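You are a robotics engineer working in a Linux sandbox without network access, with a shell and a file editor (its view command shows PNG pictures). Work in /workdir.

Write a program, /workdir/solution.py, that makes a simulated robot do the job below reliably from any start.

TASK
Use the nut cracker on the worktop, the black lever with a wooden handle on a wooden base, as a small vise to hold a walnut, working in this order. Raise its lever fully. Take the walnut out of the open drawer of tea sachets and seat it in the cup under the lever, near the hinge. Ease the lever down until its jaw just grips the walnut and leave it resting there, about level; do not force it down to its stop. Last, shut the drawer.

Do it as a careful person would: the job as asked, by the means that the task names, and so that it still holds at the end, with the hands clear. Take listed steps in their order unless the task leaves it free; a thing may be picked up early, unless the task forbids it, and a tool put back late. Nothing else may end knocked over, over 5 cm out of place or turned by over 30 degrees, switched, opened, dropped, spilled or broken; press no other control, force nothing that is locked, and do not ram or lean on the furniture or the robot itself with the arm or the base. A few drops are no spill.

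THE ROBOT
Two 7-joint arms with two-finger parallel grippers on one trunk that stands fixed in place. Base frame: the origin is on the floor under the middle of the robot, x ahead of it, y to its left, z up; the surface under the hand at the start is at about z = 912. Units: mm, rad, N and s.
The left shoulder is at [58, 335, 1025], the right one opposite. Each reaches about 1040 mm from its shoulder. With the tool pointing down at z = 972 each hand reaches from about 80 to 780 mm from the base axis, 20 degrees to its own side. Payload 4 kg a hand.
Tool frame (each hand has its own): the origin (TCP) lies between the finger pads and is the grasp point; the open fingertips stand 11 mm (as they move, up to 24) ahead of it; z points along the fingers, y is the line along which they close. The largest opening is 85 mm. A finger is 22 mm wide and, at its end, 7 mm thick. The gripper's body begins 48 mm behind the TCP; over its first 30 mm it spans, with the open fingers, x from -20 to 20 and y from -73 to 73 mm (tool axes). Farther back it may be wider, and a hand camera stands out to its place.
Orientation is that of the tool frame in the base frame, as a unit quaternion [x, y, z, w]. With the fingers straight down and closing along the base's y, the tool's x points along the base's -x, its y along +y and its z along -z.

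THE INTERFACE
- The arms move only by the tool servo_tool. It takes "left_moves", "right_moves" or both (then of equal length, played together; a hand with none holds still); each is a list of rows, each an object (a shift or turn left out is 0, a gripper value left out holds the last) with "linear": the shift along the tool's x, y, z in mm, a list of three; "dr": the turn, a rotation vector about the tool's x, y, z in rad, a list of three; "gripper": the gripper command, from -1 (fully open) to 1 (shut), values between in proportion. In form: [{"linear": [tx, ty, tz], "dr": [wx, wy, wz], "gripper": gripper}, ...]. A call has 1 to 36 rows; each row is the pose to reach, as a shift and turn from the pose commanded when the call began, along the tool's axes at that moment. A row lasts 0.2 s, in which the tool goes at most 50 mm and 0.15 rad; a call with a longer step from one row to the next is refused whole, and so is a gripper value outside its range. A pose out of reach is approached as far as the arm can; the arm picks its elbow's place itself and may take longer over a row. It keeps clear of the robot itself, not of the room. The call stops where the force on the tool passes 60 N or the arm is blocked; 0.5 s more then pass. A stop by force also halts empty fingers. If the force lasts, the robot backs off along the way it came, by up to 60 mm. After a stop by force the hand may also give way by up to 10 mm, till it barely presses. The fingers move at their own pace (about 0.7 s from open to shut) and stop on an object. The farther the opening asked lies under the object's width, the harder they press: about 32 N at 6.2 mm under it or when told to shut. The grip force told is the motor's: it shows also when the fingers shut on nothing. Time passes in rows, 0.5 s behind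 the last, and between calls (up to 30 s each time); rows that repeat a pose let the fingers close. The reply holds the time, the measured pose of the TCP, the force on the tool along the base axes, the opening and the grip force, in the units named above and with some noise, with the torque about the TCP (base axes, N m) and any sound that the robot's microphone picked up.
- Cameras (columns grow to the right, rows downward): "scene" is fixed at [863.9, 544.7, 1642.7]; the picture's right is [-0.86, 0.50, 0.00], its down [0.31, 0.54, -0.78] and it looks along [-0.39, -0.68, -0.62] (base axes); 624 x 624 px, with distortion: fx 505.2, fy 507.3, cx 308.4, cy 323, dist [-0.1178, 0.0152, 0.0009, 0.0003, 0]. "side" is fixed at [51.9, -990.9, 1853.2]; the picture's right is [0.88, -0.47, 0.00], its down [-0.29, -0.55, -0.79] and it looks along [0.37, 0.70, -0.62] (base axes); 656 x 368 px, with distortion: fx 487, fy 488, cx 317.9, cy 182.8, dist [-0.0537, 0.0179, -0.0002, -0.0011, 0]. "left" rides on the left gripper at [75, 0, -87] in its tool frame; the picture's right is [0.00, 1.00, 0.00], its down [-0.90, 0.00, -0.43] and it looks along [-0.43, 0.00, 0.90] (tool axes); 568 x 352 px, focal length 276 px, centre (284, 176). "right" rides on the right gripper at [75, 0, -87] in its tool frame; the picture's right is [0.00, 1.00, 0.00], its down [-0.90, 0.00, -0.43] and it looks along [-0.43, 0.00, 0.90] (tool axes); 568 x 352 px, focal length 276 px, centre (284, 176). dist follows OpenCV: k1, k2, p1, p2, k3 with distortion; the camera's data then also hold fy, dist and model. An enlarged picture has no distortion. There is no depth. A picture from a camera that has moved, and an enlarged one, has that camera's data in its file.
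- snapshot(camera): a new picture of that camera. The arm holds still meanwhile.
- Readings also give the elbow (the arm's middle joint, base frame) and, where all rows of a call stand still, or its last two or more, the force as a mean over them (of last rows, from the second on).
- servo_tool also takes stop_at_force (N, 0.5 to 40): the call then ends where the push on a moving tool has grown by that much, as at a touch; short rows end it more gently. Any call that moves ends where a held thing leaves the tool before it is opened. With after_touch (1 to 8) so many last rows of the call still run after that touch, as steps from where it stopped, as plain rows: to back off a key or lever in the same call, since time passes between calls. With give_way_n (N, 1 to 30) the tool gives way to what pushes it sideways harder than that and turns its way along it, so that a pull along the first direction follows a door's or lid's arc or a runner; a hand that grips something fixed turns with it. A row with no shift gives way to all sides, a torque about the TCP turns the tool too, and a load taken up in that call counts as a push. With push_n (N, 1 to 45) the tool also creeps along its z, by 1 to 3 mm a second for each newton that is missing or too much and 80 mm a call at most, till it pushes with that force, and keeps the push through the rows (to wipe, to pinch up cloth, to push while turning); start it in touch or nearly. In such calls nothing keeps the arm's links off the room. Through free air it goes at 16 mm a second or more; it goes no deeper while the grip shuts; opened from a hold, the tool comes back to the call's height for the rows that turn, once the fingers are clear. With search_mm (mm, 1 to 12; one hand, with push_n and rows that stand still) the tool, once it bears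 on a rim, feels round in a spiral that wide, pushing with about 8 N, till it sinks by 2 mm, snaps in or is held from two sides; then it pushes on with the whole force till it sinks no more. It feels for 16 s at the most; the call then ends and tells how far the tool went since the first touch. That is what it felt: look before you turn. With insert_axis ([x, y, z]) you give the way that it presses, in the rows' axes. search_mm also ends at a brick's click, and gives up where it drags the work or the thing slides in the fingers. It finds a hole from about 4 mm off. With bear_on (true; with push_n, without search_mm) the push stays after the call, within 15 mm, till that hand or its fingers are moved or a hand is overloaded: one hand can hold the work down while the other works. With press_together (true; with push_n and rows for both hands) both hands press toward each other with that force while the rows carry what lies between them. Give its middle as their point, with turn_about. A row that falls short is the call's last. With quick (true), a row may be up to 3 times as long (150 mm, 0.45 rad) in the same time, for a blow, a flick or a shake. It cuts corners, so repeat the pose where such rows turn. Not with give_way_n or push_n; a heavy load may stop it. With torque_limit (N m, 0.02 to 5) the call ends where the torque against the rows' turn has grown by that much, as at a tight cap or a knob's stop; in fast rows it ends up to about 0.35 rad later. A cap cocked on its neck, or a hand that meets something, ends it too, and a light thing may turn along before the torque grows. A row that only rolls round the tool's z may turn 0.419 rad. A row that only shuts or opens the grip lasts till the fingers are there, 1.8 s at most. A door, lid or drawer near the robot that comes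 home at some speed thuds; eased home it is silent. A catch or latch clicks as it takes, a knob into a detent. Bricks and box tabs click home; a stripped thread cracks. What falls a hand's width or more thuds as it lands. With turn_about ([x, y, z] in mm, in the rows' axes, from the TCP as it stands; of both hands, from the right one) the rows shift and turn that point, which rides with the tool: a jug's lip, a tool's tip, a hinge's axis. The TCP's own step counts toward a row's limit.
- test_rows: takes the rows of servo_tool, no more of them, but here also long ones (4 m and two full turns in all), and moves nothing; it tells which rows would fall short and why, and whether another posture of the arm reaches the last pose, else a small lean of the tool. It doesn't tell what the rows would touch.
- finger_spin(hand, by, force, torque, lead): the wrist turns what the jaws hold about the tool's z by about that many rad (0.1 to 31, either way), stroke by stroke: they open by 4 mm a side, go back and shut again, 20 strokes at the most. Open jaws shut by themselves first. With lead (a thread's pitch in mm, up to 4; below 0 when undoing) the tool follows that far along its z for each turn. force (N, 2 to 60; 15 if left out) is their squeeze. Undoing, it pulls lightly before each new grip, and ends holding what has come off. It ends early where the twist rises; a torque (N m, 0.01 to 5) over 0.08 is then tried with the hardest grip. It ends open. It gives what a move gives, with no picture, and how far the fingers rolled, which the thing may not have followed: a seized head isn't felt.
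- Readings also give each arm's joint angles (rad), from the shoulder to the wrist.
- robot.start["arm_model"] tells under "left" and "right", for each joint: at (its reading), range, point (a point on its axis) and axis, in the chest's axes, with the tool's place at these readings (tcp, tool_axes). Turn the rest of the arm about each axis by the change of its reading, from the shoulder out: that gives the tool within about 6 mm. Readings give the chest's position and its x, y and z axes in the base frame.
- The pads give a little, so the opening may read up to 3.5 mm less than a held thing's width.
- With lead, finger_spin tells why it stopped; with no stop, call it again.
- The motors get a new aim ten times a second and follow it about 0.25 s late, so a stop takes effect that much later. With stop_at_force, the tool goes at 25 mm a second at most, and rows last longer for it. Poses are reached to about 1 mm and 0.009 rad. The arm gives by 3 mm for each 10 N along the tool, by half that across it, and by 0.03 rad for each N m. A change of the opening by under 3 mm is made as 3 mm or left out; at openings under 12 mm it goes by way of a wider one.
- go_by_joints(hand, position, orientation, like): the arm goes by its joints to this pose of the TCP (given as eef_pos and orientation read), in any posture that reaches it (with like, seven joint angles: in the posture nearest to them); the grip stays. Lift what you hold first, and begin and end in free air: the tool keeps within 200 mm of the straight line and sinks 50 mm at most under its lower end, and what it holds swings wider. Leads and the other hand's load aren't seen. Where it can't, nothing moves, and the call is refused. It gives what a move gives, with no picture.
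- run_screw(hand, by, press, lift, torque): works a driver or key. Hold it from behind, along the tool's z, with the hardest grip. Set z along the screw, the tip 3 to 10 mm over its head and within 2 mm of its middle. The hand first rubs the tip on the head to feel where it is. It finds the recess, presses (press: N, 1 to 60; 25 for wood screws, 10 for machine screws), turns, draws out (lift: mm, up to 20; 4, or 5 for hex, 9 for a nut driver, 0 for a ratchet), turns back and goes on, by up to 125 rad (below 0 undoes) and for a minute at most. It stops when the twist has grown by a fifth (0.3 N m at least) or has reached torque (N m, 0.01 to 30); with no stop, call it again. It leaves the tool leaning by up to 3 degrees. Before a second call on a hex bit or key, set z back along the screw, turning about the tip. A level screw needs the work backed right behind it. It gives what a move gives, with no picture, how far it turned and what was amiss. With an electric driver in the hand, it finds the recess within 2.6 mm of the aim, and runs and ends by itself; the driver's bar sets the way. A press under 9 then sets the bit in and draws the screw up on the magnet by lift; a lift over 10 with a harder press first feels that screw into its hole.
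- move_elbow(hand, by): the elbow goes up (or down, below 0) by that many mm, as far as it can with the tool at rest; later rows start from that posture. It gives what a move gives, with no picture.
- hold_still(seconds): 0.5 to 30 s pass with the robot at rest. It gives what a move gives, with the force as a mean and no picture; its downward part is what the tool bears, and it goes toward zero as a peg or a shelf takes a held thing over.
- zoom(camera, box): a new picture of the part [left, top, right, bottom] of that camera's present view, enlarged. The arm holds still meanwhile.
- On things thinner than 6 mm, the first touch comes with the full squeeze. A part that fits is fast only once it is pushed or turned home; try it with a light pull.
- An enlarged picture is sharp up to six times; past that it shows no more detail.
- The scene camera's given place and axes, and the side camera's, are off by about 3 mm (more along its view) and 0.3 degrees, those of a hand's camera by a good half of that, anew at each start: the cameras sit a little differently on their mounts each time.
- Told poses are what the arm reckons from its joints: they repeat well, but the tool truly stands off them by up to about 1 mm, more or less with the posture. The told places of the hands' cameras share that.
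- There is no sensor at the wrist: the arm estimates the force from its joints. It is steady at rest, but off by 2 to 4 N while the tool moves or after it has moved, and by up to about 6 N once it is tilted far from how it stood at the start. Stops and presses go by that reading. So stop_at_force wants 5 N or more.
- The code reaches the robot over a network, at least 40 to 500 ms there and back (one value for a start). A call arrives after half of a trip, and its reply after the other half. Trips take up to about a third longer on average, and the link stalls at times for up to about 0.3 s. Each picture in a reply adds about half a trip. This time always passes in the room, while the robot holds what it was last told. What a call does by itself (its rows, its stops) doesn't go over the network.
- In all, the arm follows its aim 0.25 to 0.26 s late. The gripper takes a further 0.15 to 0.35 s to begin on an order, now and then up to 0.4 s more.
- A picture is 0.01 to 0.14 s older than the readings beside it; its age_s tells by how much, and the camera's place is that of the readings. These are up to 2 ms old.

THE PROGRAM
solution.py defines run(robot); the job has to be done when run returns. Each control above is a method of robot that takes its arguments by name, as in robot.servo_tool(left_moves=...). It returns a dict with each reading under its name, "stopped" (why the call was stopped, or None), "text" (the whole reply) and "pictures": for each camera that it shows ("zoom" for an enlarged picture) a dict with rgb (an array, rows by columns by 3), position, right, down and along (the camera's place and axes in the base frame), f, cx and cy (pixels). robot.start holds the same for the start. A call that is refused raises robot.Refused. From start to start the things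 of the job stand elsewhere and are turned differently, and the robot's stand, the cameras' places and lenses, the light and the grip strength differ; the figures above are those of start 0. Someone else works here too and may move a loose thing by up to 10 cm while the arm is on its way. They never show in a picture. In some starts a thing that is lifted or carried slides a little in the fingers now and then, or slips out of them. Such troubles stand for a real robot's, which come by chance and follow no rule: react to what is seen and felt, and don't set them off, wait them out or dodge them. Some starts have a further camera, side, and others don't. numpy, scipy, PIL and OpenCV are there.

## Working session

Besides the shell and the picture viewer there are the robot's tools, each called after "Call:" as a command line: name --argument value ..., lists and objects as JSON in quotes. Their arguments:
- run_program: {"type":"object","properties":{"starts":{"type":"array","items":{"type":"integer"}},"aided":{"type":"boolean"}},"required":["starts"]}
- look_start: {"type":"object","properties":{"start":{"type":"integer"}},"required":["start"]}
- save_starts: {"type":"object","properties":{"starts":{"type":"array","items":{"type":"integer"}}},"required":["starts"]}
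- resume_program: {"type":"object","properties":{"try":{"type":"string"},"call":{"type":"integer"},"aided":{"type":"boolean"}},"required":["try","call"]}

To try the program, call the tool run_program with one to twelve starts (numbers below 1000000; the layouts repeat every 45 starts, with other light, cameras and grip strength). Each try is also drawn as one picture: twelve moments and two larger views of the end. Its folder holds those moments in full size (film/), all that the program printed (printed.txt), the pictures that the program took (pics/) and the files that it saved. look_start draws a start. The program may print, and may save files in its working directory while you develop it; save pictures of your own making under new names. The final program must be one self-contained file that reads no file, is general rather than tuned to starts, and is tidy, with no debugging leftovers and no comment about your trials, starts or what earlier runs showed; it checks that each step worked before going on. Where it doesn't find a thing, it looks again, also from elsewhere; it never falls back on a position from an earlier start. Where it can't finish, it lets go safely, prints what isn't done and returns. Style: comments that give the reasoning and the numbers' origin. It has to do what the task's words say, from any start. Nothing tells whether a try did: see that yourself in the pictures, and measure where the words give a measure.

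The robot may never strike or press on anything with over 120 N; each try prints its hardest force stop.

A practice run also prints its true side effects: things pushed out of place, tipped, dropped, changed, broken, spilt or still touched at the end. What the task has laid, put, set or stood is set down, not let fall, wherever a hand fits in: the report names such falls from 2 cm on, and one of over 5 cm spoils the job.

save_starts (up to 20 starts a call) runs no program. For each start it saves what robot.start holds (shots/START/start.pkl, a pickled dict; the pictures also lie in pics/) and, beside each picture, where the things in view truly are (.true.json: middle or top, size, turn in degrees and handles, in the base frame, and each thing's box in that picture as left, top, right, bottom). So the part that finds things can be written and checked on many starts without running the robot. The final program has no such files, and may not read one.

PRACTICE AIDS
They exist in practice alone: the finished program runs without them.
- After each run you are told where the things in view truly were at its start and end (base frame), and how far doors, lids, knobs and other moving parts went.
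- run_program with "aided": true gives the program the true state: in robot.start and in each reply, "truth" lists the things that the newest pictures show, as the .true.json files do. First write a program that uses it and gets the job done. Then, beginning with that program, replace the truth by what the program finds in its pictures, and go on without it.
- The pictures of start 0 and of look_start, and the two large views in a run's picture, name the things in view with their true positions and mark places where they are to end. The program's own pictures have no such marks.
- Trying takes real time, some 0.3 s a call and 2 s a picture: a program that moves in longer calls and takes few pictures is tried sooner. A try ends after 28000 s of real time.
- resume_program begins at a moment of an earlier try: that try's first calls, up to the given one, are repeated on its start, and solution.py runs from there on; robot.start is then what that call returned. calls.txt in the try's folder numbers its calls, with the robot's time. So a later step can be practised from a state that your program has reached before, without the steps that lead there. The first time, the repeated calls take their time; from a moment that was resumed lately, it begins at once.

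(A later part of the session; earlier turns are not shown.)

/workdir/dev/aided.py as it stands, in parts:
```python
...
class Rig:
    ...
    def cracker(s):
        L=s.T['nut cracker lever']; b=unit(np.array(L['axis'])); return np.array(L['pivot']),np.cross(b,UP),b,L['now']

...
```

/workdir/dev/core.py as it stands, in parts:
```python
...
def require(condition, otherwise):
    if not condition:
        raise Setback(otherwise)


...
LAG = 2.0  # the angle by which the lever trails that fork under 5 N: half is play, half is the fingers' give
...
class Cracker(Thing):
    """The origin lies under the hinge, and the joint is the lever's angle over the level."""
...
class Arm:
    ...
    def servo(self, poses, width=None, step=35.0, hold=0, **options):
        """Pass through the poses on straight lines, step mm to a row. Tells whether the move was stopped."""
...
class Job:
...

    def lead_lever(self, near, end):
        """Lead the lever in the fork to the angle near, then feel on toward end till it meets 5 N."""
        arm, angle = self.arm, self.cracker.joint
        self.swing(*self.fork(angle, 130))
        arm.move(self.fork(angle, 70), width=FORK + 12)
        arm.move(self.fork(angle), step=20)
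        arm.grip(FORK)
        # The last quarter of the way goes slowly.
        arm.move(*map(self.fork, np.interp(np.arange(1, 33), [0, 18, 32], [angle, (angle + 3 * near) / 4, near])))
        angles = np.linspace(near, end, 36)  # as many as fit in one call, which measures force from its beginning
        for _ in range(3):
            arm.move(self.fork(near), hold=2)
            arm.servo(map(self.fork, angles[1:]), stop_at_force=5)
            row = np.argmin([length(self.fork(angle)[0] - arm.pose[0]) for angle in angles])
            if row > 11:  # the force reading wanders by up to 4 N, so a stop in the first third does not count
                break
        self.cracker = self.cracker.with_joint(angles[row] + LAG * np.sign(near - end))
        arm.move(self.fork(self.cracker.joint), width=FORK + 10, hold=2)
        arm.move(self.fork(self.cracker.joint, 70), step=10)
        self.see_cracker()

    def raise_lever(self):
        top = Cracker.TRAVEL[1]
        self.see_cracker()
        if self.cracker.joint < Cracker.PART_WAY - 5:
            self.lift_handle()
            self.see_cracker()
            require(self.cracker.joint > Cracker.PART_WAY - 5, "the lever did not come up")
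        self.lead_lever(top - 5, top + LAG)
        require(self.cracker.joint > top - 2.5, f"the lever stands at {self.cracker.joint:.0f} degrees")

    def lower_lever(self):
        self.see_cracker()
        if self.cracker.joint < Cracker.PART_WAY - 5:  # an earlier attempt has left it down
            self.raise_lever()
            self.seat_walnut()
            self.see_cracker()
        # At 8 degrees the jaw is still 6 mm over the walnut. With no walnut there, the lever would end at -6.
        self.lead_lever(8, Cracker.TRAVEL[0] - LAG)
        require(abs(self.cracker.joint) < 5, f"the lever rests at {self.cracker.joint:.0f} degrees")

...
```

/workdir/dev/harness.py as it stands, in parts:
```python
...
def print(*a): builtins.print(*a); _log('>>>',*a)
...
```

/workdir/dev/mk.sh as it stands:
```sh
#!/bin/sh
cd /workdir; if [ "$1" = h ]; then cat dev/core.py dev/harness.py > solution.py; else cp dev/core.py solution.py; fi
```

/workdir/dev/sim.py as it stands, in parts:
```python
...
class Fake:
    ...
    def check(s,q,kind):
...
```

```bash
cd /workdir && sh dev/mk.sh h && grep -n "lead_lever" runs/028_start*/out.txt | cut -c1-200 | head -60
```

```text
runs/028_start12/out.txt:43:se raise_lever.lead_lever t97 p[584 187 1086] F[3 -1 0] w42.4 q[-0.6 0.4 -0.0 2.0 -1.4 1.3 0.2]  
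runs/028_start12/out.txt:44:se raise_lever.lead_lever t98 p[571 254 1065] F[3 -2 2] w42.4 q[-0.4 0.5 -0.1 2.0 -1.5 1.1 0.3]  
runs/028_start12/out.txt:45:se raise_lever.lead_lever t100 p[571 253 1064] F[3 -2 2] w30.4 q[-0.4 0.5 -0.1 2.0 -1.5 1.1 0.3]  
runs/028_start12/out.txt:46:se raise_lever.lead_lever t107 p[676 253 1144] F[1 -2 -0] w30.4 q[-0.6 0.6 -0.1 1.9 -1.7 1.3 -0.4]  
runs/028_start12/out.txt:47:se raise_lever.lead_lever t108 p[677 252 1145] F[1 -2 -0] w30.4 q[-0.6 0.6 -0.1 1.8 -1.7 1.3 -0.4]  
runs/028_start12/out.txt:48:se raise_lever.lead_lever t116 p[696 253 1148] F[-1 -3 -1] w30.8 q[-0.6 0.6 -0.1 1.8 -1.8 1.3 -0.6]  
runs/028_start12/out.txt:49:se raise_lever.lead_lever t117 p[691 252 1147] F[3 -3 -0] w39.6 q[-0.6 0.6 -0.1 1.8 -1.8 1.3 -0.5]  
runs/028_start12/out.txt:50:se raise_lever.lead_lever t119 p[690 182 1147] F[3 -2 -0] w39.6 q[-0.7 0.5 -0.1 1.9 -1.7 1.4 -0.5]  
runs/028_start12/out.txt:53:se lead_lever.see_cracker t125 p[654 90 1161] F[1 -1 -0] w85.2 q[-0.7 0.0 0.0 2.0 -1.3 1.1 0.4]  
runs/028_start12/out.txt:54:  pic4 snapshot lead_lever.see_cracker
runs/028_start12/out.txt:141:se lower_lever.lead_lever t230 p[692 182 1148] F[3 -2 -1] w42.0 q[-0.7 0.5 -0.1 1.9 -1.7 1.4 -0.5]  
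runs/028_start12/out.txt:142:se lower_lever.lead_lever t231 p[692 252 1148] F[4 -1 -2] w42.0 q[-0.6 0.6 -0.1 1.8 -1.8 1.3 -0.5]  
runs/028_start12/out.txt:143:se lower_lever.lead_lever t233 p[692 253 1148] F[4 -1 -2] w30.0 q[-0.6 0.6 -0.1 1.8 -1.8 1.3 -0.5]  
runs/028_start12/out.txt:144:se lower_lever.lead_lever t240 p[550 248 1005] F[2 -2 1] w30.0 q[-0.3 0.4 -0.1 2.1 -1.5 0.9 0.6]  
runs/028_start12/out.txt:145:se lower_lever.lead_lever t241 p[550 248 1005] F[2 -2 -1] w30.4 q[-0.3 0.4 -0.1 2.1 -1.5 0.9 0.6]  
runs/028_start12/out.txt:146:se lower_lever.lead_lever t248 p[547 248 968] F[2 0 4] w30.4 q[-0.2 0.4 -0.0 2.2 -1.8 0.7 1.1] stopped in row 33 (right hand): the force on the tool changed by as much as 
runs/028_start12/out.txt:147:se lower_lever.lead_lever t249 p[547 247 973] F[3 -1 0] w40.4 q[-0.2 0.4 -0.1 2.2 -1.7 0.7 0.9]  
runs/028_start12/out.txt:148:se lower_lever.lead_lever t252 p[546 189 1014] F[1 -0 1] w40.4 q[-0.3 0.2 0.0 2.2 -1.5 0.8 0.7]  
runs/028_start12/out.txt:151:se lead_lever.see_cracker t256 p[656 90 1098] F[1 -1 -1] w85.2 q[-0.7 0.1 0.0 2.1 -1.4 1.0 0.7]  
runs/028_start12/out.txt:152:  pic20 snapshot lead_lever.see_cracker
runs/028_start13/out.txt:41:se raise_lever.lead_lever t98 p[672 129 1088] F[-7 -0 -4] w42.3 q[-0.7 0.5 -0.0 1.7 -1.2 1.5 0.1]  
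runs/028_start13/out.txt:42:se raise_lever.lead_lever t100 p[658 195 1066] F[-6 -2 -5] w42.3 q[-0.6 0.6 -0.1 1.8 -1.3 1.3 0.1]  
runs/028_start13/out.txt:43:se raise_lever.lead_lever t102 p[658 195 1066] F[-6 -2 -5] w30.5 q[-0.6 0.6 -0.1 1.8 -1.3 1.3 0.1]  
runs/028_start13/out.txt:44:se raise_lever.lead_lever t108 p[762 194 1144] F[-10 -1 -5] w30.5 q[-0.7 0.7 -0.1 1.6 -1.6 1.4 -0.6]  
runs/028_start13/out.txt:45:se raise_lever.lead_lever t110 p[762 195 1144] F[-9 -0 -6] w30.5 q[-0.7 0.7 -0.1 1.6 -1.6 1.4 -0.6]  
runs/028_start13/out.txt:46:se raise_lever.lead_lever t118 p[782 196 1148] F[-9 0 -6] w30.8 q[-0.7 0.7 -0.1 1.6 -1.6 1.4 -0.7]  
runs/028_start13/out.txt:47:se raise_lever.lead_lever t119 p[777 195 1148] F[-5 -1 -4] w39.5 q[-0.7 0.7 -0.1 1.6 -1.6 1.4 -0.7]  
runs/028_start13/out.txt:48:se raise_lever.lead_lever t121 p[777 125 1147] F[-6 0 -5] w39.5 q[-0.8 0.7 -0.1 1.6 -1.5 1.5 -0.7]  
runs/028_start13/out.txt:51:se lead_lever.see_cracker t128 p[742 32 1161] F[-6 0 -5] w85.1 q[-0.9 0.2 0.0 1.8 -1.2 1.2 0.5]  
runs/028_start13/out.txt:52:  pic4 snapshot lead_lever.see_cracker
runs/028_start13/out.txt:148:se lower_lever.lead_lever t259 p[779 125 1147] F[-8 -1 -4] w42.0 q[-0.8 0.7 -0.1 1.6 -1.5 1.5 -0.7]  
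runs/028_start13/out.txt:149:se lower_lever.lead_lever t261 p[779 195 1147] F[-6 -2 -6] w42.0 q[-0.7 0.7 -0.1 1.6 -1.6 1.4 -0.7]  
runs/028_start13/out.txt:150:se lower_lever.lead_lever t262 p[778 195 1147] F[-7 -2 -6] w30.0 q[-0.7 0.7 -0.1 1.6 -1.6 1.4 -0.7]  
runs/028_start13/out.txt:151:se lower_lever.lead_lever t269 p[635 189 1005] F[-6 1 -3] w30.0 q[-0.5 0.5 -0.0 1.9 -1.3 1.0 0.5]  
runs/028_start13/out.txt:152:se lower_lever.lead_lever t270 p[636 190 1005] F[-8 -1 -6] w30.5 q[-0.5 0.5 -0.0 1.9 -1.3 1.0 0.6]  
runs/028_start13/out.txt:153:se lower_lever.lead_lever t276 p[633 189 976] F[-6 1 -2] w30.5 q[-0.5 0.5 -0.0 2.0 -1.4 0.9 0.8] stopped in row 25 (right hand): the force on the tool changed by as much a
runs/028_start13/out.txt:154:se lower_lever.lead_lever t278 p[634 187 982] F[-6 0 -4] w40.0 q[-0.5 0.4 -0.0 2.0 -1.4 0.9 0.7]  
runs/028_start13/out.txt:155:se lower_lever.lead_lever t280 p[633 131 1023] F[-5 1 -6] w40.3 q[-0.6 0.3 0.0 2.0 -1.2 1.1 0.6]  
runs/028_start13/out.txt:157:se lead_lever.see_cracker t283 p[743 32 1098] F[-6 1 -4] w84.8 q[-0.9 0.3 0.0 1.9 -1.3 1.1 0.7]  
runs/028_start13/out.txt:158:  pic23 snapshot lead_lever.see_cracker
runs/028_start5/out.txt:41:se raise_lever.lead_lever t106 p[659 128 1088] F[-2 2 4] w41.6 q[-0.7 0.5 -0.0 1.8 -1.2 1.5 0.2]  
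runs/028_start5/out.txt:42:se raise_lever.lead_lever t107 p[644 194 1065] F[-1 2 4] w41.6 q[-0.6 0.5 -0.1 1.8 -1.3 1.3 0.2]  
runs/028_start5/out.txt:43:se raise_lever.lead_lever t109 p[645 193 1065] F[-0 2 4] w29.5 q[-0.6 0.5 -0.1 1.8 -1.3 1.3 0.2]  
runs/028_start5/out.txt:44:se raise_lever.lead_lever t116 p[749 194 1145] F[-2 1 3] w30.0 q[-0.7 0.7 -0.1 1.6 -1.6 1.4 -0.6]  
runs/028_start5/out.txt:45:se raise_lever.lead_lever t118 p[749 195 1145] F[-2 1 3] w29.5 q[-0.7 0.7 -0.1 1.6 -1.6 1.4 -0.6]  
runs/028_start5/out.txt:46:se raise_lever.lead_lever t126 p[769 194 1148] F[-4 2 5] w30.4 q[-0.7 0.7 -0.1 1.6 -1.6 1.4 -0.7]  
runs/028_start5/out.txt:47:se raise_lever.lead_lever t127 p[765 194 1147] F[-0 2 5] w40.0 q[-0.7 0.7 -0.1 1.6 -1.6 1.4 -0.7]  
runs/028_start5/out.txt:48:se raise_lever.lead_lever t130 p[764 124 1146] F[-2 1 4] w40.0 q[-0.8 0.7 -0.1 1.6 -1.5 1.5 -0.7]  
runs/028_start5/out.txt:51:se lead_lever.see_cracker t137 p[729 31 1161] F[1 -0 3] w85.3 q[-0.9 0.2 0.0 1.8 -1.2 1.2 0.5]  
runs/028_start5/out.txt:52:  pic4 snapshot lead_lever.see_cracker
runs/028_start5/out.txt:143:se lower_lever.lead_lever t271 p[767 125 1147] F[-2 1 5] w42.4 q[-0.8 0.7 -0.1 1.6 -1.5 1.5 -0.7]  
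runs/028_start5/out.txt:144:se lower_lever.lead_lever t273 p[766 195 1148] F[-1 3 3] w42.4 q[-0.7 0.7 -0.1 1.6 -1.6 1.4 -0.7]  
runs/028_start5/out.txt:145:se lower_lever.lead_lever t275 p[766 195 1147] F[-1 2 4] w30.4 q[-0.7 0.7 -0.1 1.6 -1.6 1.4 -0.7]  
runs/028_start5/out.txt:146:se lower_lever.lead_lever t282 p[625 188 1006] F[-0 2 2] w30.4 q[-0.5 0.5 -0.0 2.0 -1.3 1.0 0.6]  
runs/028_start5/out.txt:147:se lower_lever.lead_lever t284 p[625 189 1005] F[-1 2 2] w30.4 q[-0.5 0.5 -0.0 2.0 -1.3 1.0 0.6]  
runs/028_start5/out.txt:148:se lower_lever.lead_lever t290 p[623 189 977] F[0 0 6] w30.8 q[-0.5 0.4 -0.0 2.1 -1.5 0.9 0.8] stopped in row 25 (right hand): the force on the tool changed by as much as w
runs/028_start5/out.txt:149:se lower_lever.lead_lever t291 p[622 187 984] F[-0 1 2] w40.0 q[-0.5 0.4 -0.0 2.0 -1.4 0.9 0.7]  
runs/028_start5/out.txt:150:se lower_lever.lead_lever t293 p[623 131 1023] F[1 1 2] w40.0 q[-0.6 0.3 0.0 2.0 -1.2 1.0 0.6]  
runs/028_start5/out.txt:152:se lead_lever.see_cracker t297 p[732 32 1098] F[-1 -0 2] w85.3 q[-0.9 0.3 0.0 1.9 -1.3 1.2 0.7]  
runs/028_start5/out.txt:153:  pic22 snapshot lead_lever.see_cracker
```

Call:
run_program --starts '[140]' --aided true

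```text
start 140: the program ran to its end; ended at 274 s after 126 calls; force stops 0; side effects: none; picture: runs/030_start140/film.png
truly, at the start (base frame, mm): nut cracker lever middle [609.0, -326.0, 961.0], turned to -6.0 degrees (shut -6.0, open 80.0); walnut middle [761.0, 206.0, 766.0], turned -111.0 degrees; nut cracker cup top [673.0, -390.0, 935.0], turned -135.0 degrees; toaster drawer middle [705.0, 138.0, 771.0], slid to 250.0 (shut 0.0, open 340.0)
truly, at the end (base frame, mm): nut cracker lever middle [610.0, -325.0, 975.0], turned to -0.1 degrees (shut -6.0, open 80.0); walnut middle [675.0, -391.0, 951.0], turned 151.0 degrees; nut cracker cup top [675.0, -390.0, 935.0], turned -135.0 degrees; toaster drawer middle [882.0, -38.0, 771.0], slid to -0.0 (shut 0.0, open 340.0); tea sachet middle [757.0, -15.0, 749.0], turned -132.0 degrees; tea sachet middle [808.0, 36.0, 749.0], turned -135.0 degrees; tea sachet middle [857.0, 88.0, 749.0], turned -134.0 degrees; dishwasher heavy button middle [459.0, -183.0, 806.0], slid to -0.0 (shut 0.0, open 2.0); tea sachet middle [814.0, -73.0, 749.0], turned -131.0 degrees; dishwasher normal button middle [431.0, -211.0, 806.0], slid to -0.0 (shut 0.0, open 2.0)
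truly, parts that move: nut cracker lever turns from -6 (shut) to 80 (open) degrees: -6 at the start, -6 to 80 on the way, -0.1 at the end; toaster drawer slides from 0 (shut) to 340 (open) mm: 250 at the start, -0 to 250 on the way, -0 at the end; dishwasher quick button slides from 0 (shut) to 2 (open) mm: -0 at the start, -0 to -0 on the way, -0 at the end; dishwasher cancel button slides from 0 (shut) to 2 (open) mm: -0 at the start, -0 to -0 on the way, -0 at the end; dishwasher normal button slides from 0 (shut) to 2 (open) mm: -0 at the start, -0 to -0 on the way, -0 at the end; dishwasher heavy button slides from 0 (shut) to 2 (open) mm: -0 at the start, -0 to -0 on the way, -0 at the end; dishwasher start button slides from 0 (shut) to 2 (open) mm: -0 at the start, -0 to -0 on the way, -0 at the end; browning dial turns from 0 (shut) to 180 (open) degrees: 90 at the start, 90 to 90 on the way, 90 at the end
Done: the lever rests on the walnut at -0.1 degrees, and the drawer is shut.
```

```bash
cd /workdir && sh dev/mk.sh && grep -n -A1 "raise_lever.lead_lever\|lead_lever.see_cracker" runs/030_start140/out.txt | cut -c1-220 | head -40; echo; for f in runs/02[1-8]_start*/out.txt; do echo -n "$f "; grep -A14 "raise_lever.lead_lever" $f | grep -o "stopped in row [0-9]*\|j[-0-9.]* (true [-0-9.]*)" | tr '\n' ' '; echo; done
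```

```text
41:se raise_lever.lead_lever t83 p[659 134 1087] F[2 -2 1] w42.4 q[-0.7 0.5 -0.0 1.8 -1.2 1.4 0.1]  
42:se raise_lever.lead_lever t84 p[645 199 1064] F[3 -3 -0] w42.4 q[-0.6 0.5 -0.1 1.8 -1.3 1.3 0.2]  
43:se raise_lever.lead_lever t85 p[645 199 1064] F[4 -2 -0] w30.4 q[-0.6 0.5 -0.1 1.8 -1.3 1.3 0.2]  
44:se raise_lever.lead_lever t92 p[750 198 1144] F[0 -0 0] w30.4 q[-0.7 0.7 -0.1 1.6 -1.6 1.4 -0.6]  
45:se raise_lever.lead_lever t94 p[751 198 1144] F[0 -0 1] w30.4 q[-0.7 0.7 -0.1 1.6 -1.6 1.4 -0.6]  
46:se raise_lever.lead_lever t101 p[770 200 1148] F[-1 -2 -2] w30.8 q[-0.7 0.7 -0.1 1.6 -1.6 1.4 -0.7]  
47:se raise_lever.lead_lever t102 p[765 198 1148] F[3 -1 -2] w40.0 q[-0.7 0.7 -0.1 1.6 -1.6 1.4 -0.7]  
48:se raise_lever.lead_lever t104 p[764 129 1147] F[-0 0 -0] w40.0 q[-0.8 0.7 -0.1 1.7 -1.6 1.5 -0.6]  
49-go swing.swing t107 p[746 83 1154] F[1 0 -0] w40.0 q[-0.8 0.4 -0.0 1.7 -1.4 1.4 -0.1]  
--
51:se lead_lever.see_cracker t111 p[729 36 1161] F[1 -1 1] w85.2 q[-0.9 0.2 0.0 1.8 -1.2 1.2 0.5]  
52:  pic4 snapshot lead_lever.see_cracker
53-    nut cracker 797 204 h-45.1 j79.9 sup0.87 err -0.1 2.3 h-0.1 j-0.1 (true 80.0)
--
117:se lead_lever.see_cracker t213 p[729 36 1101] F[1 -1 -2] w85.2 q[-0.9 0.3 0.0 1.9 -1.3 1.1 0.7]  
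118:  pic14 snapshot lead_lever.see_cracker
119-    nut cracker 797 204 h-44.7 j-0.1 sup0.84 err -0.3 2.6 h0.3 j0.0 (true -0.1)

runs/021_start0/out.txt 
runs/021_start1/out.txt 
runs/021_start2/out.txt 
runs/021_start3/out.txt 
runs/021_start4/out.txt 
runs/021_start5/out.txt 
runs/022_start10/out.txt 
runs/022_start11/out.txt 
runs/022_start14/out.txt 
runs/022_start7/out.txt 
runs/022_start8/out.txt 
runs/022_start9/out.txt 
runs/023_start7/out.txt 
runs/024_start7/out.txt 
runs/025_start7/out.txt 
runs/026_start10/out.txt stopped in row 35 j0.0 (true 80.0) 
runs/026_start11/out.txt stopped in row 35 j-0.2 (true 80.0) 
runs/026_start14/out.txt j0.0 (true 80.0) 
runs/026_start17/out.txt stopped in row 35 j0.3 (true 80.0) 
runs/026_start44/out.txt stopped in row 33 j-0.3 (true 80.0) 
runs/026_start7/out.txt j-0.3 (true 80.0) 
runs/027_start1/out.txt j-0.2 (true 80.0) 
runs/027_start2/out.txt j0.2 (true 80.0) j0.2 (true 80.0) j0.2 (true 80.0) 
runs/027_start4/out.txt j0.2 (true 80.0) 
runs/027_start5/out.txt j-0.1 (true 80.0) 
runs/027_start6/out.txt j-0.1 (true 80.0) 
runs/027_start9/out.txt stopped in row 33 j0.0 (true 80.0) 
runs/028_start12/out.txt j-0.1 (true 80.0) 
runs/028_start13/out.txt j0.0 (true 80.0) 
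runs/028_start5/out.txt j-0.2 (true 80.0) 
```

```bash
cd /workdir && cat runs/0*_start*/out.txt 2>/dev/null | grep -o "j[-0-9.]* (true 80.0)" | sed 's/j//; s/ .*//' | python -c "
import sys,numpy as np
v=np.array([float(x) for x in sys.stdin]); print(len(v)); print(np.unique(v,return_counts=True))"
echo; for f in runs/0*_start*/out.txt; do grep -A1 "snapshot.*see_cracker" $f | grep -o "j[-0-9.]* (true 80.0)" ; done | sed 's/j//; s/ .*//' | python -c "
import sys,numpy as np
v=np.array([float(x) for x in sys.stdin]); print(len(v), v.mean(), v.std(), v.min(), v.max())"
```

```text
355
(array([-0.7, -0.4, -0.3, -0.2, -0.1, -0. ,  0.1,  0.2,  0.3,  0.4,  0.5]), array([ 4,  8, 40, 73, 68, 74, 38, 21, 17,  8,  4]))

145 -0.06 0.21412210502904402 -0.7 0.5
```

```bash
cd /workdir && python - <<'EOF'
p='dev/core.py'; s=open(p).read()
def rep(a,b):
    global s
    assert s.count(a)==1,a
    s=s.replace(a,b)
rep('''    def lead_lever(self, near, end):
        """Lead the lever in the fork to the angle near, then feel on toward end till it meets 5 N."""''',
'''    def lead_lever(self, near, end, force):
        """Lead the lever in the fork to the angle near, then feel on toward end till it meets that force."""''')
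rep("arm.servo(map(self.fork, angles[1:]), stop_at_force=5)","arm.servo(map(self.fork, angles[1:]), stop_at_force=force)")
rep('''        self.lead_lever(top - 5, top + LAG)
        require(self.cracker.joint > top - 2.5, f"the lever stands at {self.cracker.joint:.0f} degrees")''',
'''        # The way's end already limits the push on the stop. The force is only a guard, so it lies well over the
        # reading's error. The picture gives the angle within 0.7 degrees, which leaves 0.5 to spare in the check.
        self.lead_lever(top - 5, top + LAG, 9)
        require(self.cracker.joint > top - 1.2, f"the lever stands at {self.cracker.joint:.0f} degrees")''')
rep('''        self.lead_lever(8, Cracker.TRAVEL[0] - LAG)
''','''        self.lead_lever(8, Cracker.TRAVEL[0] - LAG, 5)  # the lightest touch that the arm can tell
''')
open(p,'w').write(s)
EOF
sh dev/mk.sh; cp dev/core.py dev/core_031.py; diff dev/core_028.py solution.py; awk 'length>120' solution.py; python -m pyflakes solution.py 2>&1 | head; grep -n "lead_lever" solution.py dev/sim*.py dev/faults.py
```

```text
735,736c735,736
<     def lead_lever(self, near, end):
<         """Lead the lever in the fork to the angle near, then feel on toward end till it meets 5 N."""
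---
>     def lead_lever(self, near, end, force):
>         """Lead the lever in the fork to the angle near, then feel on toward end till it meets that force."""
747c747
<             arm.servo(map(self.fork, angles[1:]), stop_at_force=5)
---
>             arm.servo(map(self.fork, angles[1:]), stop_at_force=force)
763,764c763,766
<         self.lead_lever(top - 5, top + LAG)
<         require(self.cracker.joint > top - 2.5, f"the lever stands at {self.cracker.joint:.0f} degrees")
---
>         # The way's end already limits the push on the stop. The force is only a guard, so it lies well over the
>         # reading's error. The picture gives the angle within 0.7 degrees, which leaves 0.5 to spare in the check.
>         self.lead_lever(top - 5, top + LAG, 9)
>         require(self.cracker.joint > top - 1.2, f"the lever stands at {self.cracker.joint:.0f} degrees")
773c775
<         self.lead_lever(8, Cracker.TRAVEL[0] - LAG)
---
>         self.lead_lever(8, Cracker.TRAVEL[0] - LAG, 5)  # the lightest touch that the arm can tell
python3.13: No module named pyflakes
solution.py:735:    def lead_lever(self, near, end, force):
solution.py:765:        self.lead_lever(top - 5, top + LAG, 9)
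solution.py:775:        self.lead_lever(8, Cracker.TRAVEL[0] - LAG, 5)  # the lightest touch that the arm can tell
dev/sim.py:61:            if stop_at_force and 'lead_lever' in w and (t+O@[0,0,13])[2]<WORKTOP+63-14: return s.reading('touch')
```

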